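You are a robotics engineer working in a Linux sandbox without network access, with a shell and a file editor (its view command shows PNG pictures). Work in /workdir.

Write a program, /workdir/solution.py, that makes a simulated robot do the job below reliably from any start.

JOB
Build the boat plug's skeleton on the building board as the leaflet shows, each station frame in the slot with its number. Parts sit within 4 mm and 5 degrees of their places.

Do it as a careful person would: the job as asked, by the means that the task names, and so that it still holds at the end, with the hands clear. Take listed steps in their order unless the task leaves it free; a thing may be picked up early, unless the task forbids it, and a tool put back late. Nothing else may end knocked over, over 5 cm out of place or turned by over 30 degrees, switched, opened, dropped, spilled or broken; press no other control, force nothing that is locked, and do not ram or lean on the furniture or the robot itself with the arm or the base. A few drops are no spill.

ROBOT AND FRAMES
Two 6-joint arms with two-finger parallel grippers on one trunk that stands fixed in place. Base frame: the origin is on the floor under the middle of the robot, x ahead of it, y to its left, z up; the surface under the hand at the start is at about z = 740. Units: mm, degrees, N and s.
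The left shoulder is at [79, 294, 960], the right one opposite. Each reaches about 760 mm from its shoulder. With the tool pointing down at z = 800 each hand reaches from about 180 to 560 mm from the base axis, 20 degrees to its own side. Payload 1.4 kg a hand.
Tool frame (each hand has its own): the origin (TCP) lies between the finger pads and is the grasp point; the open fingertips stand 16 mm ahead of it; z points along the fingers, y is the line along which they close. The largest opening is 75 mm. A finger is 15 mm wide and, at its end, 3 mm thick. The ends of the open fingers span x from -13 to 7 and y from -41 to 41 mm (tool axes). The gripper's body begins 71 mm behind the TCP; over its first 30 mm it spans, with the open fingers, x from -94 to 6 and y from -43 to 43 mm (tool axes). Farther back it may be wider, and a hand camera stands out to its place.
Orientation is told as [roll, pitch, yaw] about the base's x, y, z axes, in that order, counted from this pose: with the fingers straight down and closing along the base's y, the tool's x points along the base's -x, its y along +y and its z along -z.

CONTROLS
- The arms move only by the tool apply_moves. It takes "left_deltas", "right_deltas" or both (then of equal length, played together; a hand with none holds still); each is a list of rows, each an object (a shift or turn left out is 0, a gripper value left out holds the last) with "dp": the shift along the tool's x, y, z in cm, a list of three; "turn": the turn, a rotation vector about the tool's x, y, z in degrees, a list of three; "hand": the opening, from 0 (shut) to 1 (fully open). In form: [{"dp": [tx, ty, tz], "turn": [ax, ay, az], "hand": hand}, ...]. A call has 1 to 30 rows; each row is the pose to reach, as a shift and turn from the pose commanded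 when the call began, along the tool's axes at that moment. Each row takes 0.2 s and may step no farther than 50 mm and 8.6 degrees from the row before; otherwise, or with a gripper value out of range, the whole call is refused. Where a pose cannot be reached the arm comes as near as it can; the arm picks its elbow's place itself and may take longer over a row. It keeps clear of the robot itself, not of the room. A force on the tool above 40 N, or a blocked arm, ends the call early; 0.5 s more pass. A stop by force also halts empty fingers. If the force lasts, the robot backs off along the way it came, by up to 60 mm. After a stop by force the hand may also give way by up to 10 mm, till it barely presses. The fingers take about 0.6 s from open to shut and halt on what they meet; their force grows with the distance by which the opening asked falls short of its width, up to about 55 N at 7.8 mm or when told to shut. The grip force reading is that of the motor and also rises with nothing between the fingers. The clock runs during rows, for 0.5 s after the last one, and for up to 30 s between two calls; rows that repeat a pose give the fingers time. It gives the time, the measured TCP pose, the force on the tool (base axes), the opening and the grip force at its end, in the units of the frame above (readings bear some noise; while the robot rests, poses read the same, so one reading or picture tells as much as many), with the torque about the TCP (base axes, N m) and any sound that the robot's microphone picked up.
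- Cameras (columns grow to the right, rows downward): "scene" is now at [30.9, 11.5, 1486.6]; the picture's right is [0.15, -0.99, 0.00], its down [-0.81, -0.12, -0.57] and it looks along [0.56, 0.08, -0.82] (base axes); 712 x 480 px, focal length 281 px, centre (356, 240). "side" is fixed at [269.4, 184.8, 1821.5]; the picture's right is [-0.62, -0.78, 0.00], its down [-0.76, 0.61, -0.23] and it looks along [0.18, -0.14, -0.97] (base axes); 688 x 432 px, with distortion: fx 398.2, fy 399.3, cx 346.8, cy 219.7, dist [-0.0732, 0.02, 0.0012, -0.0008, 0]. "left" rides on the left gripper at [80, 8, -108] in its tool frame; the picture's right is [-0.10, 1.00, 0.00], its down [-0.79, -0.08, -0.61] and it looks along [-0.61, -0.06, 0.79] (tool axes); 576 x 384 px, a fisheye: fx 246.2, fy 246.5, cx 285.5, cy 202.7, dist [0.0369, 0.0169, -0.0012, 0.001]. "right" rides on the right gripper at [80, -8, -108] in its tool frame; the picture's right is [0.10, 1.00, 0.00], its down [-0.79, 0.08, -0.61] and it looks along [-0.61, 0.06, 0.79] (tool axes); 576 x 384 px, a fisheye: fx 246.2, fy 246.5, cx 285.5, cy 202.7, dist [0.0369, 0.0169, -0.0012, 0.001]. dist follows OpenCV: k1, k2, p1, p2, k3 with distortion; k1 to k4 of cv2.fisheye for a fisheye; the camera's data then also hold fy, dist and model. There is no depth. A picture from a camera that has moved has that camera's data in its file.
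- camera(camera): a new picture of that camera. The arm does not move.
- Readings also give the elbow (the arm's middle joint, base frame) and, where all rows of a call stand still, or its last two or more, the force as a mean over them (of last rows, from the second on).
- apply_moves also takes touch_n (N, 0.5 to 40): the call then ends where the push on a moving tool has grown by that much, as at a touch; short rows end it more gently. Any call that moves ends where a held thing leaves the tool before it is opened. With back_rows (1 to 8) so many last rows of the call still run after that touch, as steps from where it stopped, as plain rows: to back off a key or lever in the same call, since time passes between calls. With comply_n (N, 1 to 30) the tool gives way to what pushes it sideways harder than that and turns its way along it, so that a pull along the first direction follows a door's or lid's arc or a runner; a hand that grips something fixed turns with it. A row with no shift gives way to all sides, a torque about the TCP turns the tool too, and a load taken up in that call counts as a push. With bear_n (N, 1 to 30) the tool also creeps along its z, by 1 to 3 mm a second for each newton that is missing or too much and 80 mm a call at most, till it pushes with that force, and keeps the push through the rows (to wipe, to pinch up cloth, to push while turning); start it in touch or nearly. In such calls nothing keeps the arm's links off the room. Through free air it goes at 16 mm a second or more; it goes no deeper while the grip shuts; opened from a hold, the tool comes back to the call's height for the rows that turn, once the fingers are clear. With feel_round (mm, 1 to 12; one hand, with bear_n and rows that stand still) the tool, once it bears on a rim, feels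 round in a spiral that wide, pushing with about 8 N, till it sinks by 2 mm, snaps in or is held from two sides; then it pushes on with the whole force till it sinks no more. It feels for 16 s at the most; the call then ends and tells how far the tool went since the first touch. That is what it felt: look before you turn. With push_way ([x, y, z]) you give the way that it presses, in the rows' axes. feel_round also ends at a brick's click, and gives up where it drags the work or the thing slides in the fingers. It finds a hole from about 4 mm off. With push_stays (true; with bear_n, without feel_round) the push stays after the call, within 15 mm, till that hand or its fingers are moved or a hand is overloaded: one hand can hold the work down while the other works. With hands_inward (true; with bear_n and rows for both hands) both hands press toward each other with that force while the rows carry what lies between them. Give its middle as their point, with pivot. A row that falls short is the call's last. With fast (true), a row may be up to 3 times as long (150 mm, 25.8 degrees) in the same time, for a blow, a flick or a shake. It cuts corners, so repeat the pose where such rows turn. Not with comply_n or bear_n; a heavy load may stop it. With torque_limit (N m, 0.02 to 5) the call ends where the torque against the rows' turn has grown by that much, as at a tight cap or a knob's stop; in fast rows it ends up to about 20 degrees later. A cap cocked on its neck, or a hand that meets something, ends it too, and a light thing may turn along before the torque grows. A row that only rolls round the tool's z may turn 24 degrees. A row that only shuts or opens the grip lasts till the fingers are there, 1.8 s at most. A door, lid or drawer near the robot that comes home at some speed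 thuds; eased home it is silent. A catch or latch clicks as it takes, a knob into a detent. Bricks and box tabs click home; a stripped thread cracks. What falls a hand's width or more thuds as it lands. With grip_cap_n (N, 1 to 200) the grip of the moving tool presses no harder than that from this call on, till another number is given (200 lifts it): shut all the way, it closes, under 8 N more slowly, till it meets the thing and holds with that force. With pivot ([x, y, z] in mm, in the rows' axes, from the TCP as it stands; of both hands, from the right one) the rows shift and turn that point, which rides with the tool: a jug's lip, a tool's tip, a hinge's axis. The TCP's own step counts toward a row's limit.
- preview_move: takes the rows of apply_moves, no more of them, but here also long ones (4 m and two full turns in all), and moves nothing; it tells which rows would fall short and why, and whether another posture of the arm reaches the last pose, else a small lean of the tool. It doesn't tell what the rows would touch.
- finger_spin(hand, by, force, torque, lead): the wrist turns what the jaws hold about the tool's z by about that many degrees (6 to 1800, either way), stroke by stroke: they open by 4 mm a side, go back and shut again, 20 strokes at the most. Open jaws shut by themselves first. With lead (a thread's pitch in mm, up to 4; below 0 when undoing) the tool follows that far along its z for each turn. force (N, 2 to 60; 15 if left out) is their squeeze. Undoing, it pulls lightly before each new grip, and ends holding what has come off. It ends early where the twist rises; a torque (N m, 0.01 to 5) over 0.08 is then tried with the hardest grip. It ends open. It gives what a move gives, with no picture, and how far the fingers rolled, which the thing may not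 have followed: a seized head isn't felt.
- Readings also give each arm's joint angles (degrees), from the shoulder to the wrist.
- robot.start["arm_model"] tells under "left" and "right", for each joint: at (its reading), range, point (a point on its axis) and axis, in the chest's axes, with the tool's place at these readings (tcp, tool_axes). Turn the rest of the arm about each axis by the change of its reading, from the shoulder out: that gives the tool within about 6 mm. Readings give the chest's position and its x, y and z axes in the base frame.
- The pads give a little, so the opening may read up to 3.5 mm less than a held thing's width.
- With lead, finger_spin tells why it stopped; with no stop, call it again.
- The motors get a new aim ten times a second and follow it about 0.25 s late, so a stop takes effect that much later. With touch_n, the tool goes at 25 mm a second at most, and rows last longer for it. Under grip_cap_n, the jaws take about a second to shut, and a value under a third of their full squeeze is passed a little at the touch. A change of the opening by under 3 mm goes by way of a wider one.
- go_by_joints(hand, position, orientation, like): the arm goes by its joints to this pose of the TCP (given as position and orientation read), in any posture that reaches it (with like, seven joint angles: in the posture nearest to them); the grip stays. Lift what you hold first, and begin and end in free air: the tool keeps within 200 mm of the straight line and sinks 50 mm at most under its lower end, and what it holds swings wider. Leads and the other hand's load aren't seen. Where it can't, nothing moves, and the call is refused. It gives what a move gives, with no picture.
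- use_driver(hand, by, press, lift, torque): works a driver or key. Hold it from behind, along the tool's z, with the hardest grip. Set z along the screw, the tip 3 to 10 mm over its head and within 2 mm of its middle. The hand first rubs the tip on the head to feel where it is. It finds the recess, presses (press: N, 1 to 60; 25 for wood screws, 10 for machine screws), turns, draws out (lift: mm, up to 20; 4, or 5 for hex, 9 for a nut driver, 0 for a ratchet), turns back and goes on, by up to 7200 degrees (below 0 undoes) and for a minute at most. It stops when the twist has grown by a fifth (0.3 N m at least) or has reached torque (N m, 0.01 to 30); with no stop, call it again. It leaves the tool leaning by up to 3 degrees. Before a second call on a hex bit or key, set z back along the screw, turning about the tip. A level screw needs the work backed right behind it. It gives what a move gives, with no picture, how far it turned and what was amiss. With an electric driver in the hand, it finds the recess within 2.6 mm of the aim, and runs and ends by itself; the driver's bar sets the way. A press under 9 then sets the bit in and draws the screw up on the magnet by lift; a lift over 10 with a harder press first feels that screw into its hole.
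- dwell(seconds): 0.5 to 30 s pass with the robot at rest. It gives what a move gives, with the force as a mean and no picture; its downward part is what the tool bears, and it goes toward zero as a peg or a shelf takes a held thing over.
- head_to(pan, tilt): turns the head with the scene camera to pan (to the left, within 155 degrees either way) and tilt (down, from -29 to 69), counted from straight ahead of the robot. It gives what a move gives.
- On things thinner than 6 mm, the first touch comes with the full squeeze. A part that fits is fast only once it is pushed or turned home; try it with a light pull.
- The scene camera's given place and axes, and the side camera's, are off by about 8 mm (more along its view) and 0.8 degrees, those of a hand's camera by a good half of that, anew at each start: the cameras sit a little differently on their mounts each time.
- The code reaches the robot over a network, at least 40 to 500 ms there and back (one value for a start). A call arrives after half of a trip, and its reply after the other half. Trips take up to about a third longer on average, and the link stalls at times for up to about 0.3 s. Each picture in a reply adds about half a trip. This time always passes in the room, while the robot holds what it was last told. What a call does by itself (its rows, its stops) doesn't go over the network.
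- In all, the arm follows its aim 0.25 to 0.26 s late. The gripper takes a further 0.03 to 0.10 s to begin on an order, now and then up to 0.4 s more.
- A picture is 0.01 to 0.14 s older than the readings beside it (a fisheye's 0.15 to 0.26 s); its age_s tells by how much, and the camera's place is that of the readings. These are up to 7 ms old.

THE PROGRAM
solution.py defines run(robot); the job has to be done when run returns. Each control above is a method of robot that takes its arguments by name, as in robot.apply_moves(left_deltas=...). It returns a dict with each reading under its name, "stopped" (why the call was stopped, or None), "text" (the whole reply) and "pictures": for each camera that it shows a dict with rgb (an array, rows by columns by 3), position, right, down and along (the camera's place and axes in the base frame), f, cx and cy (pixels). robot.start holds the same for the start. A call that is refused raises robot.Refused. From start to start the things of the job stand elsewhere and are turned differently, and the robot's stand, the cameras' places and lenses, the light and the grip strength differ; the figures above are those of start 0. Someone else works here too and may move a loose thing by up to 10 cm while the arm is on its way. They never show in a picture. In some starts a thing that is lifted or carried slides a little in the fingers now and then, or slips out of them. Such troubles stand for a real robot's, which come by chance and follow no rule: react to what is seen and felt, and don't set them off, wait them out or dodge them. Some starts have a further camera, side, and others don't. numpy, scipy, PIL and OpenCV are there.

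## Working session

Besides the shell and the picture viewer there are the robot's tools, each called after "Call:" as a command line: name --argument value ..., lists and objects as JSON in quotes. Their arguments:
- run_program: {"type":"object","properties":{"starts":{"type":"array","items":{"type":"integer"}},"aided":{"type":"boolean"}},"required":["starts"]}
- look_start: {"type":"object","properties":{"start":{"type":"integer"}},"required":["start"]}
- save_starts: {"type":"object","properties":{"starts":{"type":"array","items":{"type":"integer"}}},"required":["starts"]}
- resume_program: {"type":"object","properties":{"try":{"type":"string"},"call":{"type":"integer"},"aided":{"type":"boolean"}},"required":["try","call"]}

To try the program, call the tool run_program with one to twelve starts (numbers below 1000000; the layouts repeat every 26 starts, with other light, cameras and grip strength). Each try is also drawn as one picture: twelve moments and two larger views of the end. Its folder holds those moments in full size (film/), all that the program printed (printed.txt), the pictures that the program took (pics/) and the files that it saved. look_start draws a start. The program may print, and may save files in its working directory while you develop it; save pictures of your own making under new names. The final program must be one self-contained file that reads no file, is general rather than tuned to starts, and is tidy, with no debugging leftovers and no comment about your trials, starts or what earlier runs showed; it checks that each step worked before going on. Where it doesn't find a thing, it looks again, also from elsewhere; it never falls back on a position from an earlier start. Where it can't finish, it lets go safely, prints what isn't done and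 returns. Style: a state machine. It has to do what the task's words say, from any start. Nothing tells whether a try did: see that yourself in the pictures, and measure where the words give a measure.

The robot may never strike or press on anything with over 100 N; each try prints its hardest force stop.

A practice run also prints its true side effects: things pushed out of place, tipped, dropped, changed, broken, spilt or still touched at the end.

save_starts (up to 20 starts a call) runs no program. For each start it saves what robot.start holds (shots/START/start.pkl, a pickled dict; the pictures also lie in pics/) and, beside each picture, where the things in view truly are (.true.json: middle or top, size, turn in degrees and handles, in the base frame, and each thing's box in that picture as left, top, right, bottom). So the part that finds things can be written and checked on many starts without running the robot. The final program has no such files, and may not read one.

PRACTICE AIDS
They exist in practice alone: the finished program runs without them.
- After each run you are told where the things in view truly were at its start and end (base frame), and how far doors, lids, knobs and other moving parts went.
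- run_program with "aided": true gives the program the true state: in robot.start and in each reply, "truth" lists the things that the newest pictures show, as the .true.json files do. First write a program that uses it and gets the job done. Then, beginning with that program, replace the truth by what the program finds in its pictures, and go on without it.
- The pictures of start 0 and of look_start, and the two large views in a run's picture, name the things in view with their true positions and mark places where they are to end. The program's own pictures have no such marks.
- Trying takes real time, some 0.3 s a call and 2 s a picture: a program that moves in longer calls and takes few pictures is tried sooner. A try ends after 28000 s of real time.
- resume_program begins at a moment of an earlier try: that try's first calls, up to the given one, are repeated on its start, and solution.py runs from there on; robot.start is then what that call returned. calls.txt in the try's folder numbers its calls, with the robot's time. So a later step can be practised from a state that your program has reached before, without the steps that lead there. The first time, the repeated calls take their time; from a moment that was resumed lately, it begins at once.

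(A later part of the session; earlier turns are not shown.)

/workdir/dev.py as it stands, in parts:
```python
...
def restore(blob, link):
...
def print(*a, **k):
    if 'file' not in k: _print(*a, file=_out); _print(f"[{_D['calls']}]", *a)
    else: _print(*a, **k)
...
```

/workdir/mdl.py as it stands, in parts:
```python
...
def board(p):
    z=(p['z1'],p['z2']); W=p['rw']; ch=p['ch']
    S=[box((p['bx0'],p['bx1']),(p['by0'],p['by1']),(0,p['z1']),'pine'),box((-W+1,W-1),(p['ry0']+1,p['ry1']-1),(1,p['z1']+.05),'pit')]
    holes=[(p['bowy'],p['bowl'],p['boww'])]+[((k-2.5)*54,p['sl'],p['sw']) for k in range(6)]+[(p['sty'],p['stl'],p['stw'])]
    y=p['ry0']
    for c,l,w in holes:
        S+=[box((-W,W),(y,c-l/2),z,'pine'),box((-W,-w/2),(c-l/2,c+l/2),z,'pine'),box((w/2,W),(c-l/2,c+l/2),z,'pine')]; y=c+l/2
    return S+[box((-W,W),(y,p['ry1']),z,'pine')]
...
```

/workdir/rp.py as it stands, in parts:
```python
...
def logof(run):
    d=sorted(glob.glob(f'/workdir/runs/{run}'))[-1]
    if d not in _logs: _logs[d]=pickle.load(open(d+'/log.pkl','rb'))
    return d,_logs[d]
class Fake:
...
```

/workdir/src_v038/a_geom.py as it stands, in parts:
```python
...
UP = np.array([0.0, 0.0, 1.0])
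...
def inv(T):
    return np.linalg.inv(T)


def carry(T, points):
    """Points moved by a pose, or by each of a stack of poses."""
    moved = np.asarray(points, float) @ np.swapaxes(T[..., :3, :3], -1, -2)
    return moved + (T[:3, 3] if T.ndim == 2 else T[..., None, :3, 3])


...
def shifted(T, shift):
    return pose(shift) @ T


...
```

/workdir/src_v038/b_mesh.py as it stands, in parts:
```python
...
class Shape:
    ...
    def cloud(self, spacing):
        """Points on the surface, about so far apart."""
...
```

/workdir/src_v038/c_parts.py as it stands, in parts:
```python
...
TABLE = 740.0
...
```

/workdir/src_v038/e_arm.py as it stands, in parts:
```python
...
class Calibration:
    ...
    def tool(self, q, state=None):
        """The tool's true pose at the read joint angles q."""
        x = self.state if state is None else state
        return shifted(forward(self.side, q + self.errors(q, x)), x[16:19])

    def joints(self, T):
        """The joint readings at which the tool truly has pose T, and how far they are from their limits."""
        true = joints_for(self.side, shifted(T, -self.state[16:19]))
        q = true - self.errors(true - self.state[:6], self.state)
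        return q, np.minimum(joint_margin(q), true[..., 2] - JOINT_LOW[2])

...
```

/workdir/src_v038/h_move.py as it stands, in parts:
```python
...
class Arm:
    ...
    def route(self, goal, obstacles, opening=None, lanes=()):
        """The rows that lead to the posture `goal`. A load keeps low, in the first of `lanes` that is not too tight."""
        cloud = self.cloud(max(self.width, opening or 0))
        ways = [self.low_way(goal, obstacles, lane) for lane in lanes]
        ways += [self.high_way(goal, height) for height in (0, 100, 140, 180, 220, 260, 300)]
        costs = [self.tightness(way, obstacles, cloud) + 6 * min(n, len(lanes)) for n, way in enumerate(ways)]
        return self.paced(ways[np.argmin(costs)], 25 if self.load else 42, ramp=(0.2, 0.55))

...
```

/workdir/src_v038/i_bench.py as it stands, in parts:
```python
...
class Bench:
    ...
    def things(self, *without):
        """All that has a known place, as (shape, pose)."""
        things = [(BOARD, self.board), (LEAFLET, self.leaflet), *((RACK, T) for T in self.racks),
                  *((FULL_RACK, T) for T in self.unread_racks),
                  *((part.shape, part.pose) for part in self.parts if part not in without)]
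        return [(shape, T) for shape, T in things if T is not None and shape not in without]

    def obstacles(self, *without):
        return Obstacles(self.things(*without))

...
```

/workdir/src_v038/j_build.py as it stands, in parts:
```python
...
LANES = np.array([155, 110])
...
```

View /workdir/v/slips038.png

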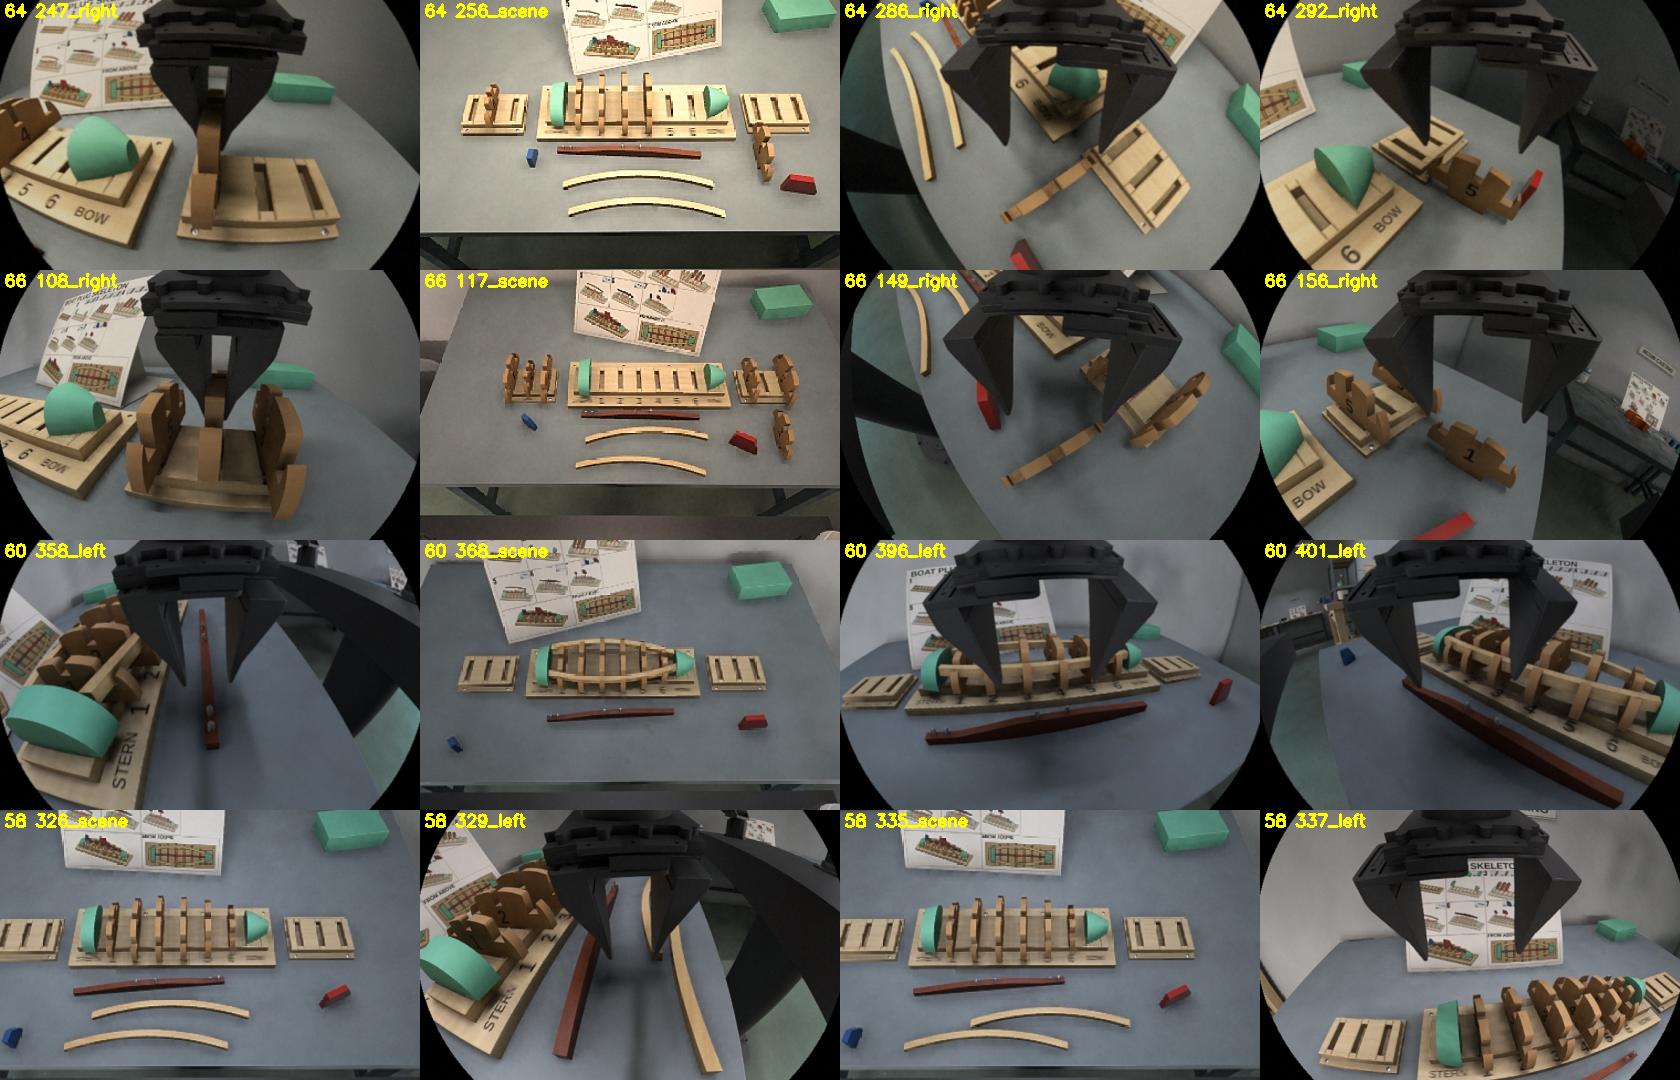

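```bash
cd /workdir; cat src/h_move.py; grep -h -i "left the tool\|slipped out" runs/0{17,18,19,20,21,24,25,26,27,28,30,31}_*/printed.txt | sort | uniq -c; grep -l -i "left the tool" runs/0{17,18,19,20,21,24,25,26,27,28,30,31}_*/printed.txt
```

```text
# ---------------------------------------------------------------------------
# Moving an arm
# ---------------------------------------------------------------------------

SLACK = np.array([0.12, 0.25, -0.4, 0.6, 0.6, 0.6])
CALL_ROWS = 30


class Link:
    """The robot with its latest readings. A call that is refused or stopped is a setback."""

    def __init__(self, robot):
        self.robot, self.readings, self.arms = robot, robot.start, []

    def call(self, control, **arguments):
        try:
            reply = getattr(self.robot, control)(**arguments)
        except self.robot.Refused as reason:
            raise Setback(f"{control} was refused: {reason}") from None
        if "left_position" in reply:
            self.readings = reply
        if reply.get("stopped"):
            for arm in self.arms:
                arm.aim, arm.parked = arm.posture, False
            raise Setback(reply["stopped"].split(";")[0])
        return reply

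    def picture(self, camera):
        return Picture(self.call("camera", camera=camera)["pictures"][camera])


def swings(size, count=6):
    """Shrinking swings to and fro; they leave the joints in the middle of their friction."""
    return np.outer(np.repeat(np.linspace(size, 0.7, count) * (-1) ** np.arange(count), 2), SLACK)


class Arm:
    """One arm. `aim` is the posture last asked for; `held` is the pose in its camera of `load`, taken by `grip`."""

    def __init__(self, link, hand):
        self.link, self.hand, self.side = link, hand, SIDES[hand]
        start = link.readings
        told = Picture(start["pictures"][hand]).told
        self.calibration = Calibration(self.side, inv(read_pose(start, hand)) @ told)
        self.aim, self.parked, self.calibrated = self.posture, False, False
        self.load = self.held = self.grip = None
        link.arms.append(self)

    @property
    def posture(self):
        return joints_for(self.side, read_pose(self.link.readings, self.hand))

    @property
    def width(self):
        return float(self.link.readings[self.hand + "_width"])

    @property
    def tool(self):
        return self.calibration.tool(self.posture)

    @property
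    def hold(self):
        """The tool's pose on its load."""
        return inv(self.calibration.mount() @ self.held)

    @property
    def load_pose(self):
        return self.tool @ inv(self.hold)

    def slack(self, shift, turn):
        """The spread of the load's pose if it may have slid and turned so much between the pads."""
        return spread_at(spread_of(shift, 0.5, shift, 0.5, turn, 0.5), inv(self.hold @ pose(PAD)))

    def shapes(self):
        return [(shape, self.tool) for shape in gripper_shapes(round(self.width))]

    def send(self, postures, opening=None, **options):
        """Runs one call's rows."""
        steps = [between(forward(self.side, self.aim), T) for T in forward(self.side, np.array(postures))]
        rows = [{"dp": (step[:3] / 10).tolist(), "turn": step[3:].tolist()} for step in steps]
        if opening is not None:
            rows[0]["hand"] = float(opening / FULL_OPENING)
        self.link.call("apply_moves", **{self.hand + "_deltas": rows}, **options)
        self.aim, self.parked = postures[-1], False

    def play(self, postures, opening=None):
        """Runs through some postures, a row each."""
        while len(postures):
            turns = np.abs(np.diff([self.aim, *postures[:CALL_ROWS]], axis=0)).sum(1).cumsum()
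            count = max(1, np.sum(turns < 170))
            self.send(postures[:count], opening)
            postures = postures[count:]
            lag = between(forward(self.side, self.aim), forward(self.side, self.posture))
            if np.linalg.norm(lag * (1, 1, 1, 4, 4, 4)) > 45:
                self.aim = self.posture
                raise Setback(f"the {self.hand} arm fell short")

    def take_reading_for_aim(self, play=0.0):
        """Where the tool has come to rest, give or take some play, tells of the position that was asked for."""
        T = forward(self.side, self.aim)
        miss = (forward(self.side, self.posture) - T)[:3, 3]
        self.aim = joints_for(self.side, shifted(T, miss * (1 - play ** 2 / (miss @ miss + play ** 2 + 1e-9))))
        return np.linalg.norm(miss)

    def paced(self, way, stride, ramp=()):
        """Rows along a way of postures, the tool going so many mm in each; shorter ones at its ends, by `ramp`."""
        fine = np.concatenate([np.linspace(a, b, 2 + int(np.abs(b - a).max() / 3))[1:] for a, b in zip(way, way[1:])])
        fine = np.r_[way[:1], fine]
        tools = forward(self.side, fine)
        steps = inv(tools[:-1]) @ tools[1:]
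        turns = np.degrees(Rotation.from_matrix(steps[:, :3, :3]).magnitude())
        gone = np.cumsum(np.r_[0, np.maximum(np.linalg.norm(steps[:, :3, 3], axis=1), 5.6 * turns)])
        ramp = np.r_[0, ramp] * min(stride, gone[-1] / 2)
        inner = np.linspace(ramp[-1], gone[-1] - ramp[-1], 2 + int((gone[-1] - 2 * ramp[-1]) / stride))
        marks = np.r_[ramp[:-1], inner, gone[-1] - ramp[-2::-1]][1:]
        return list(np.array([np.interp(marks, gone, column) for column in fine.T]).T)

    def line(self, T, stride=10.0):
        """Postures that take the tool straight to the true pose T."""
        here = self.calibration.tool(self.aim)
        step = between(here, T)
        count = 1 + int(max(np.linalg.norm(step[:3]), 5.6 * np.linalg.norm(step[3:])) / stride)
        tools = np.array([nudged(here, step * k / count) for k in range(1, count + 1)])
        postures, margins = self.calibration.joints(tools)
        if margins.min() < -1:
            raise Setback(f"the {self.hand} arm cannot go straight there")
        return list(postures)

    def glide(self, T, opening=None, stride=10.0):
        postures = self.line(T, stride)
        self.play(postures + postures[-1:], opening)

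    def settle(self, postures, size=1.8):
        """Runs through the postures and comes to rest at the last; gives by how many mm it has missed it."""
        *_, before, q = self.aim, *postures
        braking = [q + share * (before - q) for share in (0.5, 0.2, 0)]
        self.play(postures[:-1] + braking + list(q + swings(size)) + [q])
        return self.take_reading_for_aim(play=2.0)

    def press(self, force, rows, radii=(0, 0), correction=SAME):
        """Bears straight down for some rows, after a correction, circling out to radii in x and y and in again."""
        count, here = np.arange(rows), self.calibration.tool(self.aim)
        shares = np.interp(count / rows, (0, 0.15, 0.45, 0.95), (0, 0.7, 1, 0))
        shifts = shares[:, None] * np.c_[radii[0] * np.cos(1.1 * count), radii[1] * np.sin(1.1 * count), 0 * count]
        postures = self.calibration.joints(shifted(correction @ here, shifts))[0]
        if postures[:, 2].min() < JOINT_LOW[2]:
            raise Setback(f"the {self.hand} arm is too far stretched to press")
        postures[:-1] += np.outer(np.resize((1, 1, -1, -1), rows - 1), SLACK)
        self.send(list(postures), bear_n=force, push_way=(-self.tool[2, :3]).tolist())
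        self.take_reading_for_aim()

    def shift(self, shift):
        goal = self.within_reach(shifted(self.calibration.tool(self.aim), shift))
        self.play(self.paced([self.aim, goal], 12))

    def set_opening(self, opening):
        self.play([self.aim], min(opening, FULL_OPENING))

    def close_on(self, part, T, grip):
        """Goes on to a grip of the part at T, and takes it."""
        entry = T @ grip.entry
        if self.settle(self.line(entry), size=1.4) > 6:
            self.aim = self.posture
            raise Setback(f"the fingers do not get round the {part.name}")
        self.set_opening(0)
        if not grip.width - 5 < self.width < grip.width + 3:
            raise Setback(f"the fingers missed the {part.name}")
        hold = nudged(grip.hold, between(entry, self.tool) * (1, 0, 1, 0, 1, 0))
        self.load, self.held, self.grip = part, inv(hold @ self.calibration.mount()), grip

    def let_go(self):
        self.load = None
        self.set_opening(min(self.grip.width + 12, self.grip.opening))

    def check_hold(self):
        """Notes a load that has slipped out as fallen; tells whether the hand holds one."""
        if self.load and self.width < self.grip.width - 5:
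            self.load.pose, self.load.slotted, self.load.fallen = None, False, True
            self.load = None
        return self.load is not None

    def get_clear(self):
        """Lifts a load; or opens a little and draws back along the fingers. Near the deck it rises away from it."""
        way = 50 * UP
        if not self.check_hold():
            if np.abs(self.aim - park_posture(self.side)).max() <= 10:
                return
            self.set_opening(self.width + 10)
            way = -60 * self.tool[:3, 2]
        there = shifted(forward(self.side, self.posture), way)
        self.shift(way if body_room(carry(there, gripper_cloud(FULL_OPENING))) else np.array([20, 0, 50]))

    def within_reach(self, T):
        """A posture for the pose T, drawn in toward the shoulder as far as needed."""
        inward = unit(np.array([60 - T[0, 3], 300 * self.side - T[1, 3], 0]))
        postures = self.calibration.joints(np.array([shifted(T, inward * pull) for pull in range(0, 250, 8)]))[0]
        q = postures[np.argmax(postures[:, 2] > JOINT_LOW[2] + 5)]
        return np.clip(q, JOINT_LOW + 3, JOINT_HIGH - 3)

    def cloud(self, opening):
        """Points on the gripper and its load, in the tool's frame."""
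        points = gripper_cloud(round(opening))
        if self.load is None:
            return points
        return np.r_[points, carry(inv(self.hold), self.load.shape.cloud(5))]

    def high_way(self, goal, height):
        """Postures that rise to a height over the table, cross over, and sink to the posture `goal`."""
        sides = []
        for q in (self.aim, goal):
            T = self.calibration.tool(q)
            rise = TABLE + height - T[2, 3]
            sides.append([q] + [self.within_reach(shifted(T, UP * rise * share)) for share in (0.5, 1) if rise > 5])
        return sides[0] + sides[1][::-1]

    def low_way(self, goal, obstacles, lane):
        """Postures that take the load close over what lies beneath: toward the robot as far as x = lane,
        along the table while it turns, and from there to its goal."""
        middle, cloud = carry(inv(self.hold), [self.load.shape.middle]), self.cloud(self.width)
        first, last = carry(self.calibration.tool(np.array([self.aim, goal])), middle)[:, 0]
        corners = np.array([first, *np.minimum((first, last), (lane, np.inf, np.inf)), last])
        legs = np.linspace(0, 3, 76)
        tools = self.calibration.tool(self.aim + np.clip(legs - 1, 0, 1)[:, None] * (goal - self.aim))
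        places = np.array([np.interp(legs, range(4), column) for column in corners.T]).T * (1, 1, 0)
        tools = shifted(tools, places - carry(tools, middle)[:, 0])
        points = carry(tools, cloud)
        way = np.cumsum(np.r_[0, np.linalg.norm(np.diff(points, axis=0), axis=-1).max(1)])
        heights = obstacles.rise(points, DECK[0] + 12 + (self.tool - forward(self.side, self.posture))[0, 3])
        heights[[0, -1]] = np.maximum(heights[[0, -1]], (first[2], last[2]))
        heights = (heights - 0.8 * np.abs(way - way[:, None])).max(1)
        return [self.aim, *(self.within_reach(shifted(T, UP * z)) for T, z in zip(tools, heights)), goal]

    def tightness(self, way, obstacles, cloud):
        """What a way costs for its length and, far more, for passing close by things."""
        postures = np.array(self.paced(way, 12))
        tools, as_read = self.calibration.tool(postures), forward(self.side, postures)
        room = np.minimum(obstacles.room(carry(tools, cloud)), 1 + body_room(carry(as_read, cloud)))
        gone = np.cumsum(np.r_[0, np.linalg.norm(np.diff(tools[:, :3, 3], axis=0), axis=1)])
        wanted = np.searchsorted(GAPS, 0.45 * np.minimum(gone, gone[-1] - gone))
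        return np.sum(np.maximum(wanted - room, 0) ** 2) + 5 * np.sum(room == 0) + gone[-1] / 400

    def route(self, goal, obstacles, opening=None, lanes=()):
        """The rows that lead to the posture `goal`. A load keeps low, in the first of `lanes` that is not too tight."""
        cloud = self.cloud(max(self.width, opening or 0))
        ways = [self.low_way(goal, obstacles, lane) for lane in lanes]
        ways += [self.high_way(goal, height) for height in (0, 100, 140, 180, 220, 260, 300)]
        costs = [self.tightness(way, obstacles, cloud) + 6 * min(n, len(lanes)) for n, way in enumerate(ways)]
        return self.paced(ways[np.argmin(costs)], 25 if self.load else 42, ramp=(0.2, 0.55))

    def travel(self, goal, obstacles, opening=None, lanes=()):
        self.play(self.route(goal, obstacles, opening, lanes) + [goal] * 3, opening)

    def outlook(self, worker, T, things):
        """A posture from which the camera sees the broad side of the other arm's load at T; or None."""
        shape, tool = worker.load.shape, T @ worker.hold
        points = carry(T, shape.vertices[::1 + len(shape.vertices) // 30])
        low, high = (-330, -150, 80, -20, -35, -100), (30, 330, 230, 20, 15, 50)
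        draws = np.random.default_rng(0).uniform(low, high, (20000, 6)) * np.tile((1, self.side), 3)
        tools = tool_pose(draws[:, :3] + (*points.mean(0)[:2], TABLE), draws[:, 3:])
        postures, margins = self.calibration.joints(tools)
        cameras = tools @ self.calibration.mount()
        rays = points - cameras[:, None, :3, 3]
        worth = np.abs(rays @ tool[:3, 1]) / (np.sum(rays ** 2, -1) + 150 ** 2)
        rays = unit(rays @ cameras[:, :3, :3])
        worth *= (np.abs(rays[..., 0]) < 0.8) & (np.abs(rays[..., 1]) < 0.55) & (rays[..., 2] > 0.55)
        working = np.array([worker.calibration.joints(shifted(tool, UP * rise))[0] for rise in (0, 50)])
        usable = (margins > 10) & (arms_gap(self.side, postures[:, None], working).min(1) > 35)
        obstacles, cloud = Obstacles(things + [(shape, T)]), gripper_cloud(FULL_OPENING)
        hands = [(s, tool) for s in gripper_shapes(round(worker.width))]
        choices = []
        for n in np.argsort(-worth.mean(1) * usable)[:300]:
            way = np.linspace(self.aim, postures[n], 12)
            if (usable[n] and obstacles.room(carry(tools[n], cloud)) == len(GAPS)
                    and body_room(carry(forward(self.side, postures[n]), cloud)) == len(GAPS)
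                    and arms_gap(self.side, way[:, None], working).min() > 25):
                own_hand = [(s, tools[n]) for s in gripper_shapes(FULL_OPENING)]
                scene = [(s, inv(cameras[n]) @ B) for s, B in things + hands + own_hand]
                free = cast(rays[n], scene, UP)[0] > np.linalg.norm(points - cameras[n, :3, 3], axis=1) - 3
                choices.append(((worth[n] * free).mean(), n))
                if len(choices) == 60:
                    break
        return postures[max(choices)[1]] if choices else None

    def looks_at(self, point, obstacles, count=4):
        """Postures from which the camera sees a point from close by, each from another side."""
        draws = np.random.default_rng(0).uniform((-45, -60, -100, 170), (45, 25, 100, 240), (3000, 4))
        tools = tool_pose(np.zeros((len(draws), 3)), draws[:, :3])
        cameras = tools @ self.calibration.mount()
        lines = cameras[:, :3, :3] @ unit(np.array([0, -0.35, 1]))
        tools = shifted(tools, point - draws[:, 3:] * lines - cameras[:, :3, 3])
        postures, margins = self.calibration.joints(tools)
        cloud = gripper_cloud(FULL_OPENING)[::3]
        room = np.minimum(obstacles.room(carry(tools, cloud)), body_room(carry(forward(self.side, postures), cloud)))
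        usable = np.flatnonzero((margins > 8) & (room == len(GAPS)))
        chosen = sorted(usable, key=lambda n: lines[n, 2])[:1]
        while 0 < len(chosen) < count:
            steep = usable[lines[usable, 2] < max(-0.7, lines[chosen[0], 2] + 0.25)]
            chosen.append(steep[(lines[steep] @ lines[chosen].T).max(1).argmin()])
        return sorted(postures[chosen], key=lambda q: q[5])

    def park(self, obstacles):
        if not self.parked:
            position, angles = park_pose(self.side)
            self.play(self.route(park_posture(self.side), obstacles))
            self.link.call("go_by_joints", hand=self.hand, position=position, orientation=angles)
            self.parked = True


      1 [103] Setback: DROPPED frame 1 left the tool.
      1 [104] Setback: DROPPED frame 1 left the tool.
      2 [106] Setback: DROPPED frame 1 left the tool.
      1 [110] Setback: DROPPED frame 1 left the tool.
      1 [115] Setback: DROPPED frame 1 left the tool.
      1 [117] Setback: stopped in row 15 (left hand): the held thing left the tool.
      1 [119] Setback: DROPPED frame 2 left the tool.
      1 [120] Setback: DROPPED stern block left the tool.
      1 [121] Setback: DROPPED stern block left the tool.
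      1 [136] Setback: DROPPED frame 2 left the tool.
      1 [137] Setback: DROPPED stern block left the tool.
      1 [138] Setback: DROPPED frame 2 left the tool.
      1 [140] Setback: DROPPED frame 1 left the tool.
      1 [144] Setback: stopped in row 8 (right hand): the held thing left the tool.
      1 [148] Setback: DROPPED frame 2 left the tool.
      1 [159] Setback: DROPPED frame 2 left the tool.
      1 [164] Setback: DROPPED frame 3 left the tool.
      1 [166] Setback: DROPPED frame 3 left the tool.
      1 [166] Setback: the right arm stopped short (stopped in row 1 (right hand): the held thing left the tool; the commanded pose is now the measured one).
      1 [169] Setback: DROPPED frame 3 left the tool.
      1 [182] Setback: DROPPED frame 2 left the tool.
      1 [184] Setback: DROPPED frame 3 left the tool.
      1 [194] Setback: DROPPED frame 2 left the tool.
      1 [197] Setback: DROPPED frame 2 left the tool.
      1 [198] Setback: stopped in row 1 (right hand): the held thing left the tool.
      1 [198] Setback: stopped in row 3 (right hand): the held thing left the tool.
      1 [199] Setback: DROPPED frame 5 left the tool.
      1 [200] Setback: DROPPED frame 2 left the tool.
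      1 [202] Setback: DROPPED frame 4 left the tool.
      1 [202] Setback: stopped in row 17 (left hand): the held thing left the tool.
      1 [204] Setback: DROPPED frame 4 left the tool.
      1 [207] Setback: DROPPED frame 2 left the tool.
      1 [211] Setback: DROPPED frame 3 left the tool.
      1 [216] Setback: DROPPED frame 3 left the tool.
      1 [218] Setback: DROPPED frame 3 left the tool.
      1 [228] Setback: DROPPED frame 6 left the tool.
      1 [236] Setback: DROPPED frame 3 left the tool.
      1 [238] Setback: DROPPED frame 3 left the tool.
      1 [245] Setback: DROPPED frame 3 left the tool.
      1 [255] Setback: DROPPED frame 4 left the tool.
      1 [255] Setback: DROPPED frame 5 left the tool.
      1 [255] Setback: DROPPED frame 6 left the tool.
      1 [262] Setback: DROPPED frame 6 left the tool.
      1 [268] Setback: DROPPED frame 5 left the tool.
      1 [282] Setback: DROPPED frame 4 left the tool.
      1 [300] Setback: DROPPED frame 3 left the tool.
      1 [312] Setback: DROPPED stringer left the tool.
      1 [319] Setback: DROPPED frame 6 left the tool.
      1 [334] Setback: the right arm stopped short (stopped in row 9 (right hand): the held thing left the tool; the commanded pose is now the measured one).
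      1 [335] Setback: DROPPED frame 6 left the tool.
      1 [337] Setback: DROPPED frame 6 left the tool.
      1 [337] Setback: DROPPED stringer left the tool.
      1 [340] Setback: DROPPED frame 5 left the tool.
      1 [344] Setback: DROPPED stringer left the tool.
      1 [346] Setback: DROPPED stringer left the tool.
      1 [362] Setback: DROPPED frame 6 left the tool.
      1 [382] Setback: DROPPED stringer left the tool.
      1 [417] Setback: DROPPED keel batten left the tool.
      1 [42] Setback: the right arm stopped short (stopped in row 9 (right hand): the held thing left the tool; the commanded pose is now the measured one).
      1 [432] Setback: DROPPED stringer left the tool.
      1 [433] Setback: DROPPED keel batten left the tool.
      1 [458] Setback: DROPPED keel batten left the tool.
      2 [47] Setback: DROPPED bow block left the tool.
      1 [482] Setback: DROPPED keel batten left the tool.
      1 [486] Setback: DROPPED keel batten left the tool.
      1 [489] Setback: stopped in row 1 (right hand): the held thing left the tool.
      1 [48] Setback: DROPPED bow block left the tool.
      1 [48] Setback: stopped in row 8 (right hand): the held thing left the tool.
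      1 [493] Setback: DROPPED fin left the tool.
      1 [498] Setback: DROPPED rudder left the tool.
      3 [49] Setback: DROPPED bow block left the tool.
      1 [502] Setback: DROPPED rudder left the tool.
      1 [505] Setback: DROPPED rudder left the tool.
      1 [508] Setback: DROPPED fin left the tool.
      1 [50] Setback: DROPPED bow block left the tool.
      1 [514] Setback: DROPPED fin left the tool.
      1 [517] Setback: DROPPED fin left the tool.
      1 [51] Setback: stopped in row 4 (right hand): the held thing left the tool.
      1 [522] Setback: stopped in row 3 (left hand): the held thing left the tool.
      1 [523] Setback: DROPPED rudder left the tool.
      2 [535] Setback: DROPPED fin left the tool.
      2 [550] Setback: DROPPED rudder left the tool.
      1 [604] Setback: DROPPED rudder left the tool.
      1 [614] Setback: stopped in row 12 (right hand): the held thing left the tool.
      1 [635] Setback: DROPPED fin left the tool.
      1 [685] Setback: DROPPED rudder left the tool.
      1 [69] Setback: DROPPED stern block left the tool.
      1 [69] Setback: stopped in row 9 (left hand): the held thing left the tool.
      2 [70] Setback: DROPPED stern block left the tool.
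      1 [85] Setback: DROPPED stern block left the tool.
      1 [89] Setback: DROPPED frame 1 left the tool.
      1 [93] Setback: DROPPED frame 1 left the tool.
      1 [95] Setback: DROPPED frame 1 left the tool.
      1 [96] Setback: DROPPED frame 1 left the tool.
runs/019_start0/printed.txt
runs/019_start13/printed.txt
runs/019_start3/printed.txt
runs/020_start3/printed.txt
runs/024_start11/printed.txt
runs/024_start12/printed.txt
runs/024_start2/printed.txt
runs/024_start20/printed.txt
runs/024_start21/printed.txt
runs/024_start22/printed.txt
runs/024_start23/printed.txt
runs/024_start24/printed.txt
runs/024_start25/printed.txt
runs/024_start4/printed.txt
runs/024_start6/printed.txt
runs/024_start8/printed.txt
runs/027_start1/printed.txt
runs/028_start26/printed.txt
runs/028_start27/printed.txt
runs/028_start28/printed.txt
runs/028_start29/printed.txt
runs/028_start30/printed.txt
runs/028_start31/printed.txt
runs/028_start32/printed.txt
runs/028_start33/printed.txt
runs/028_start34/printed.txt
runs/028_start35/printed.txt
runs/028_start36/printed.txt
runs/028_start37/printed.txt
runs/030_start28/printed.txt
runs/030_start32/printed.txt
runs/030_start34/printed.txt
runs/030_start37/printed.txt
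runs/030_start38/printed.txt
runs/030_start39/printed.txt
runs/030_start40/printed.txt
runs/030_start41/printed.txt
runs/030_start42/printed.txt
runs/030_start43/printed.txt
runs/030_start44/printed.txt
runs/030_start45/printed.txt
```

```bash
cd /workdir; cat dev.py
```

```text
# ============================ DEV ONLY ============================
import pickle, io, base64, time, zlib
np.set_printoptions(precision=2, suppress=True, linewidth=220)
_D = dict(calls=0, pics=0, t0=time.time(), log=[], builder=None, stop=None, fits=[])
def _globals(b):
    g = {k: v for k, v in globals().items() if isinstance(v, Shape) or (isinstance(v, type) and v.__module__ == Builder.__module__)}
    g.update({f'F{k}': f for k, f in enumerate(FRAMES)})
    return g
def snapshot(b):
    names = {id(v): k for k, v in _globals(b).items()}
    names[id(b.link)] = 'link'
    names.update({id(p.grips): f'grips{k}' for k, p in enumerate(b.bench.parts)})
    names.update({id(p.spare_grips): f'spare{k}' for k, p in enumerate(b.bench.parts)})
    class P(pickle.Pickler):
        def persistent_id(s, o): return names.get(id(o))
    f = io.BytesIO(); P(f).dump(b); return f.getvalue()
def restore(blob, link):
    g = _globals(None); g['link'] = link
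    fresh = make_parts()
    g.update({f'grips{k}': p.grips for k, p in enumerate(fresh)})
    g.update({f'spare{k}': p.spare_grips for k, p in enumerate(fresh)})
    class U(pickle.Unpickler):
        def persistent_load(s, k): return g[k]
    b = U(io.BytesIO(blob)).load()
    for p, q in zip(b.bench.parts, fresh):
        p.colour = q.colour
        for k, v in vars(q).items():
            if not hasattr(p, k): setattr(p, k, copy.copy(v) if isinstance(v, list) else v)
    for k, v in dict(leads=[], reviewed=True, moves=0).items():
        if not hasattr(b, k): setattr(b, k, v)
    for st in b.bench.steps:
        if isinstance(st.base, Part): st.base = b.bench.steps[10]
    for a in b.arms.values():
        if not hasattr(a, 'grip'): a.grip = b.plan.grip if b.plan else None
    if link is not None: link.arms = list(b.arms.values())
    return b
_out = io.StringIO()
def say(*a): print("   ", *a, file=_out)
_print = print
def print(*a, **k):
    if 'file' not in k: _print(*a, file=_out); _print(f"[{_D['calls']}]", *a)
    else: _print(*a, **k)
_call = Link.call
def call(self, control, **k):
    try: r = _call(self, control, **k)
    except Setback as e:
        _D['calls'] += 'refused' not in str(e); say('STOPPED', e); raise
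    _D['calls'] += 1
    if control == 'camera':
        _D['pics'] += 1
        d = r['pictures'][k['camera']]
        _D['log'].append(dict(call=_D['calls'], cam=k['camera'], pic={a: b for a, b in d.items() if a != 'rgb'}, read={a: b for a, b in self.readings.items() if a not in ('pictures', 'text', 'arm_model')}, truth=r.get('truth'), snap=snapshot(_D['builder']) if _D['builder'] else None))
        cv2.imwrite(f"p{_D['calls']:04d}.png", np.asarray(d['rgb'])[..., ::-1])
    return r
Link.call = call
_settle = Arm.settle
def settle(self, postures, *a, **k):
    r = _settle(self, postures, *a, **k)
    say('settle', self.hand, 'dq', self.posture - postures[-1], 'd', self.tool[:3, 3] - self.calibration.tool(postures[-1])[:3, 3], 'F', self.link.readings[self.hand + '_ft_force'])
    return r
Arm.settle = settle
def _wrap(cls, name, after):
    f = getattr(cls, name)
    def w(self, *a, **k):
        n = len(_D['fits']); r = f(self, *a, **k); after(self, a, r, _D['fits'][n:]); return r
    w.__name__ = name
    setattr(cls, name, w)
_fit = Fit.__init__
def fit_init(self, *a, **k):
    _fit(self, *a, **k); _D['fits'].append((self.score, self.count, self.step, np.sqrt(np.diag(self.cov))))
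Fit.__init__ = fit_init
def _fs(F, n=2): return ' | '.join(f'{s:.2f}/{c} {st} sd{sd}' for s, c, st, sd in F[:n])
_wrap(HandView, 'sight_board', lambda s, a, r, F: say(f"p{_D['calls']} board", _fs(F)))
_wrap(HandView, 'sight_fingers', lambda s, a, r, F: say(f"p{_D['calls']} fingers", _fs(F)))
_wrap(HandView, 'sight_load', lambda s, a, r, F: say(f"p{_D['calls']} load", _fs(F)))
_wrap(HandView, 'confirm', lambda s, a, r, F: say(f"p{_D['calls']} confirm", a[0].name, _fs(F)))
_wrap(HandView, 'read_rack', lambda s, a, r, F: say(f"p{_D['calls']} rack", r, np.array([f[0] for f in F[1 + len(F) // 2:]]).reshape(3, -1).tolist().__repr__()[:0], np.array([f[0] for f in F[1 + len(F) // 2:]]).reshape(3, -1).round(2).tolist()))
_wrap(View, 'find', lambda s, a, r, F: say(f"p{_D['calls']} find missing", [p.name for p in r], [round(f[0], 2) for f in F][:30]))
_wrap(HandView, 'sight_seated', lambda s, a, r, F: say(f"p{_D['calls']} seated", a[0].name, _fs(F)))
_wrap(Builder, 'look_at_seat', lambda s, a, r, F: say('>>>> at', between(r[1], r[0]), 'F', s.link.readings[s.arm.hand + '_ft_force']))
def _true_board(bench):
    x, y = bench.board[:2, 3]
    return np.array([440 + 50 * round((x - 440) / 50), 50 * round(y / 50), 740.])
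def _true_of(bench, link, part, T, tr):
    W = bench.board; c = carry(inv(W) @ T, part.shape.middle)
    f5 = _D.setdefault('W', _true_board(bench))
    t = min(tr, key=lambda t: np.linalg.norm(t['centre'] - f5 - c))
    return f"TRUTH {t['name'][:8]} est-true {(c - (t['centre'] - f5)).round(1)} tilt {t['tilt']} {tilt_of(T):.1f} yaw {(yaw_of(inv(W) @ T) - t['yaw'] - 90 + 90) % 180 - 90:.1f}"
def _truth(s, a, r, F):
    tr = _D['log'][-1]['truth']
    if tr and s.arm.load: say(_true_of(s.bench, s.arm.link, s.arm.load, s.camera @ s.arm.held, tr), 'w', s.arm.width)
_wrap(HandView, 'sight_load', _truth)
def _truth2(s, a, r, F):
    tr = _D['log'][-1]['truth']
    say(f"p{_D['calls']} side", _fs(F), _true_of(s.bench, s.arm.link, s.neighbour.load, r, tr) if tr and r is not None else '')
_wrap(HandView, 'sight_neighbours_load', _truth2)
_wrap(Arm, 'outlook', lambda s, a, r, F: say('outlook', _desc(s.calibration.tool(r)) if r is not None else None))
_wrap(Builder, 'inspect', lambda s, a, r, F: say('>>>> FINAL', s.plan.part.name, between(s.bench.board @ s.bench.place([t for t in s.bench.steps if t.filled is s.plan.part][0]), s.plan.part.pose)))
def _desc(T):
    e = Rotation.from_matrix(T[:3, :3] @ DOWN).as_euler('xyz', degrees=True); return f'{T[:3, 3].round().astype(int)}{e.round().astype(int)}'
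def _plan(s, a, r, F):
    p = s.plan
    if r == s.approach: say('plan', p.part.name, p.hand, round(p.cost, 1), 'final' if p.final else 'PASS ' + _desc(p.target @ p.next_grip.hold) if p.next_grip else 'RELAY', _desc(p.part.pose @ p.grip.entry), _desc(p.target @ p.grip.hold))
_wrap(Builder, 'choose', _plan)
def _replan(s, a, p, F):
    if p: say('replan', p.hand, round(p.cost, 1), 'final' if p.final else 'PASS' if p.next_grip else 'RELAY', _desc(p.target @ p.grip.hold))
_wrap(Builder, 'replan', _replan)
def _pin(s, a, r, F):
    tr = _D['log'][-1]['truth']
    say('PINPOINT', a[0].name, len(a[2]), len(F), 'best', np.sort(np.array([f[0] for f in F]).reshape(-1, 3, len(a[1]))[:, 2].mean(1))[::-1][:4], None if r is None else (carry(r, a[0].shape.middle), r[2, :3], _true_of(s, None, a[0], r, tr) if tr else ''))
_wrap(Bench, 'pinpoint', _pin)
_wrap(Bench, 'likely_poses', lambda s, a, r, F: say('likely', a[0].name, len(r), [(carry(T, a[0].shape.middle), T[2, :3]) for T in r[:1]]))
class Halt(BaseException): pass
def _state(name):
    f = getattr(Builder, name)
    def w(self):
        print(f"[{_D['calls']}] t={self.link.readings['t']:.0f} {name} {self.plan.part.name if self.plan else ''} cpu={time.process_time() - _D['cpu']:.0f} real={time.time() - _D['t0']:.0f}", file=_out)
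        _D['snaps'][_D['calls'], name] = snapshot(self); _D['fits'].clear()
        if _D['stop'] and _D['stop'](self, name): raise Halt
        return f(self)
    w.__name__ = name
    setattr(Builder, name, w)
def run(robot):
    _D.update(calls=0, pics=0, t0=time.time(), cpu=time.process_time(), log=[], snaps={})
    try:
        if RESUME:
            _D['calls'] = RESUME[0]
            b = restore(zlib.decompress(base64.b64decode(RESUME[2])), Link(robot))
        else: b = Builder(robot)
        _D['builder'] = b
        b.run(getattr(b, RESUME[1]) if RESUME else b.begin)
    except Halt: pass
    finally:
        pickle.dump((_D['log'], _D['snaps']), open('log.pkl', 'wb'))
        open('dev.txt', 'w').write(_out.getvalue())
        print('calls', _D['calls'], 'pics', _D['pics'], 'real', round(time.time() - _D['t0']))
```

```bash
cd /workdir; grep -n -A22 "def rise" src/g_plan.py; cat > h42.py <<'E'
exec(open('rp.py').read())
# planned clearance of the load over table and things, along each carry of a logged run
for run in sys.argv[1:]:
    d,(log,snaps)=logof(run); out=[]
    for (c,st),blob in snaps.items():
        if st!='carry': continue
        b=restore(blob,Fake([e for e in log if e['call']<=c][-1],d)); p,arm=b.plan,b.arm
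        if not p.part.name.startswith('frame') or p.next_grip: continue
        q,_=arm.calibration.joints(shifted(p.target,UP*(p.part.depth+12))@arm.hold)
        rows=np.array(arm.route(q,b.bench.obstacles(),None,b.bench.board[0,3]-LANES))
        pts=carry(arm.calibration.tool(rows),carry(inv(arm.hold),p.part.shape.cloud(3)))
        others=np.concatenate([carry(T,s.cloud(3)) for s,T in b.bench.things() if s is not p.part.shape])
        from scipy.spatial import cKDTree
        tree=cKDTree(others); gap=np.array([tree.query(x)[0].min() for x in pts])
        print(run,p.part.name,arm.hand,'over table',(pts[:,:,2].min(1)-TABLE).round().astype(int)[8:18],'to things',gap.round().astype(int)[8:18], 'x', pts[12:14,:,0].mean(1).round())
E
python3 h42.py 030_start38 030_start40
```

```text
175:    def rise(self, points, deck_edge):
176-        """For each cloud of points, how far it has to rise to keep the widest gap; over things, even if it sags."""
177-        ground = np.where(points[..., 0] < deck_edge, DECK[2], TABLE) + GAPS[-1]
178-        return (np.maximum(ground, self.heights[cells(points)][..., -1] + SAG) + 1 - points[..., 2]).max(-1)
179-
180-
181-def body_room(points):
182-    """As Obstacles.room, for the robot's own deck and the feet of its arms."""
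183-    x, y, z = points[..., 0], np.abs(points[..., 1]), points[..., 2]
184-    deck = np.maximum.reduce([x - DECK[0], y - DECK[1], z - DECK[2]])
185-    feet = np.maximum(np.hypot(x - 60, y - 300) - 62, z - 1040)
186-    return np.searchsorted(GAPS, np.minimum(deck, feet).min(-1))
187-
188-
189-def lift_height(part, T, tools):
190-    """How far the tool rises from a grip to have its tips above the part, or the part out of its seat."""
191-    top = carry(T, part.shape.vertices)[:, 2].max()
192-    return np.maximum(top - tools[..., 2, :] @ (0, 0, 16, 1) + 16, part.depth + 14)
193-
194-
195-def hovering(part, T, tools):
196-    """The poses, clear of the part, from which the open fingers go straight on to these."""
197-    return backed(tools, np.minimum(lift_height(part, T, tools) / np.maximum(-tools[..., 2, 2], 0.1), 90))
030_start38 frame 1 right over table [102 102 101  99  83  68  53  50  60  63] to things [51 47 47 53 49 51 54 51 51 50] x [385. 385.]
030_start38 frame 2 left over table [58 73 88 89 89 82 83 95 95 95] to things [47 50 50 47 47 47 47 54 52 52] x [385. 385.]
030_start38 frame 2 left over table [25 25 25 25 25 25 25 27 29] to things [41 42 43 46 48 48 48 48 48] x [376. 374.]
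030_start38 frame 2 left over table [71 83 92 94 87 75 75 77 81 81] to things [49 51 50 52 53 50 46 44 43 42] x [385. 393.]
030_start38 frame 3 right over table [102 102 101 101 101  99  98  83  68  58] to things [55 48 48 48 48 53 57 57 62 53] x [385. 385.]
030_start38 frame 4 left over table [45 30 25 37 52 67 82 89 89 89] to things [45 42 32 33 39 53 52 48 47 48] x [385. 385.]
030_start38 frame 5 right over table [102  99  85  70  55  48  60  62  65  68] to things [51 53 55 66 57 51 50 49 50 51] x [385. 385.]
030_start38 frame 6 left over table [27 25 25 25 25 25 25 25 25 25] to things [56 65 69 73 78 78 76 75 75 75] x [367. 361.]
030_start38 frame 6 right over table [61 61 61 61 61 67 67 64 72 70] to things [47 47 47 47 47 51 52 48 54 52] x [351. 357.]
030_start40 frame 1 right over table [ 63  79  85  98 101 101 101 101  87  72] to things [43 51 48 51 48 48 48 51 47 54] x [381. 381.]
030_start40 frame 1 left over table [61 61 61 61 61 61 65 73 73 81] to things [47 47 47 47 48 48 51 44 33 33] x [366. 372.]
030_start40 frame 2 left over table [86 72 55 48 61 75 91 96 96 93] to things [51 53 59 47 42 45 52 52 52 56] x [381. 381.]
030_start40 frame 3 right over table [ 46  56  71  86  97  98 101 101 102 102] to things [51 61 62 55 54 52 48 48 48 49] x [381. 381.]
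030_start40 frame 3 right over table [33 39 47 55 63 71 78 86 86 80] to things [47 50 56 62 56 53 52 54 52 47] x [381. 381.]
030_start40 frame 3 right over table [100  95  81  65  68  71  74  75  87  87] to things [51 51 50 53 55 54 55 52 54 52] x [381. 381.]
030_start40 frame 3 right over table [ 78  79  68  67  65  62  73  92 100 102] to things [49 54 49 50 50 49 44 52 53 51] x [381. 381.]
030_start40 frame 3 right over table [101 102 102 100  91  73  65  68  71  74] to things [55 52 51 51 47 42 52 55 54 55] x [381. 381.]
030_start40 frame 4 left over table [47 62 75 89 89 89 89 86 76 74] to things [39 42 47 56 55 55 56 54 48 48] x [366. 362.]
030_start40 frame 4 right over table [ 61  61  61  72  88 101 106  95  87  87] to things [47 48 44 42 51 51 53 48 51 45] x [366. 370.]
030_start40 frame 5 right over table [ 91 102 102 102 102 101  86  70  67  70] to things [48 49 47 47 47 52 52 59 52 52] x [381. 381.]
030_start40 frame 6 left over table [89 89 89 89 89 72 61 61 61 61] to things [47 47 47 48 53 48 47 47 48 49] x [377. 376.]
030_start40 frame 6 right over table [68 74 75 74 72 70 67 65 65 73] to things [42 49 48 50 51 50 53 51 48 40] x [378. 379.]
```

```bash
cd /workdir; cmp solution.py sol_v038.py && echo same; python3 - <<'E'
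import ast,re,collections
s=open('solution.py').read(); t=ast.parse(s)
uses=collections.Counter(re.findall(r'[A-Za-z_]\w*',s))
defs=[n.name for n in ast.walk(t) if isinstance(n,(ast.FunctionDef,ast.ClassDef))]
defs+=[x.id for n in t.body if isinstance(n,ast.Assign) for tt in n.targets for x in ast.walk(tt) if isinstance(x,ast.Name)]
defs+=[(a.asname or a.name).split('.')[0] for n in t.body if isinstance(n,(ast.Import,ast.ImportFrom)) for a in n.names]
print('unused:',[d for d in defs if uses[d]<2 and not d.startswith('__')])
print('prints:',re.findall(r'print\(.*',s)); print('longest line',max(map(len,s.splitlines())))
E
sed -n 1,40p solution.py
```

```text
same
unused: []
prints: ['print(f"Setback: {trouble}.")', 'print(f"Not in place: {\', \'.join(left)}." if left else "The skeleton is built.")']
longest line 120
"""Builds the boat plug's skeleton on the building board.

The program knows the kit's shapes and fits them to the edges in its pictures. The board serves as
the gauge for both arms. `Builder`, at the end of the file, is the state machine that does the job.
"""

import contextlib
import copy
import dataclasses
import functools
import itertools
import math

import cv2
import numpy as np
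from scipy.optimize import linear_sum_assignment
from scipy.spatial import cKDTree
from scipy.spatial.transform import Rotation

# ---------------------------------------------------------------------------
# Poses (4 x 4 matrices, mm and degrees)
# ---------------------------------------------------------------------------

DOWN = np.diag([-1.0, 1.0, -1.0])
UP = np.array([0.0, 0.0, 1.0])
SAME = np.eye(4)


def unit(v):
    return v / (np.linalg.norm(v, axis=-1, keepdims=True) + 1e-12)


def rot(vector):
    return cv2.Rodrigues(np.radians(np.asarray(vector, float)))[0]


def rotvec(matrix):
    return np.degrees(Rotation.from_matrix(matrix[:3, :3]).as_rotvec())
```

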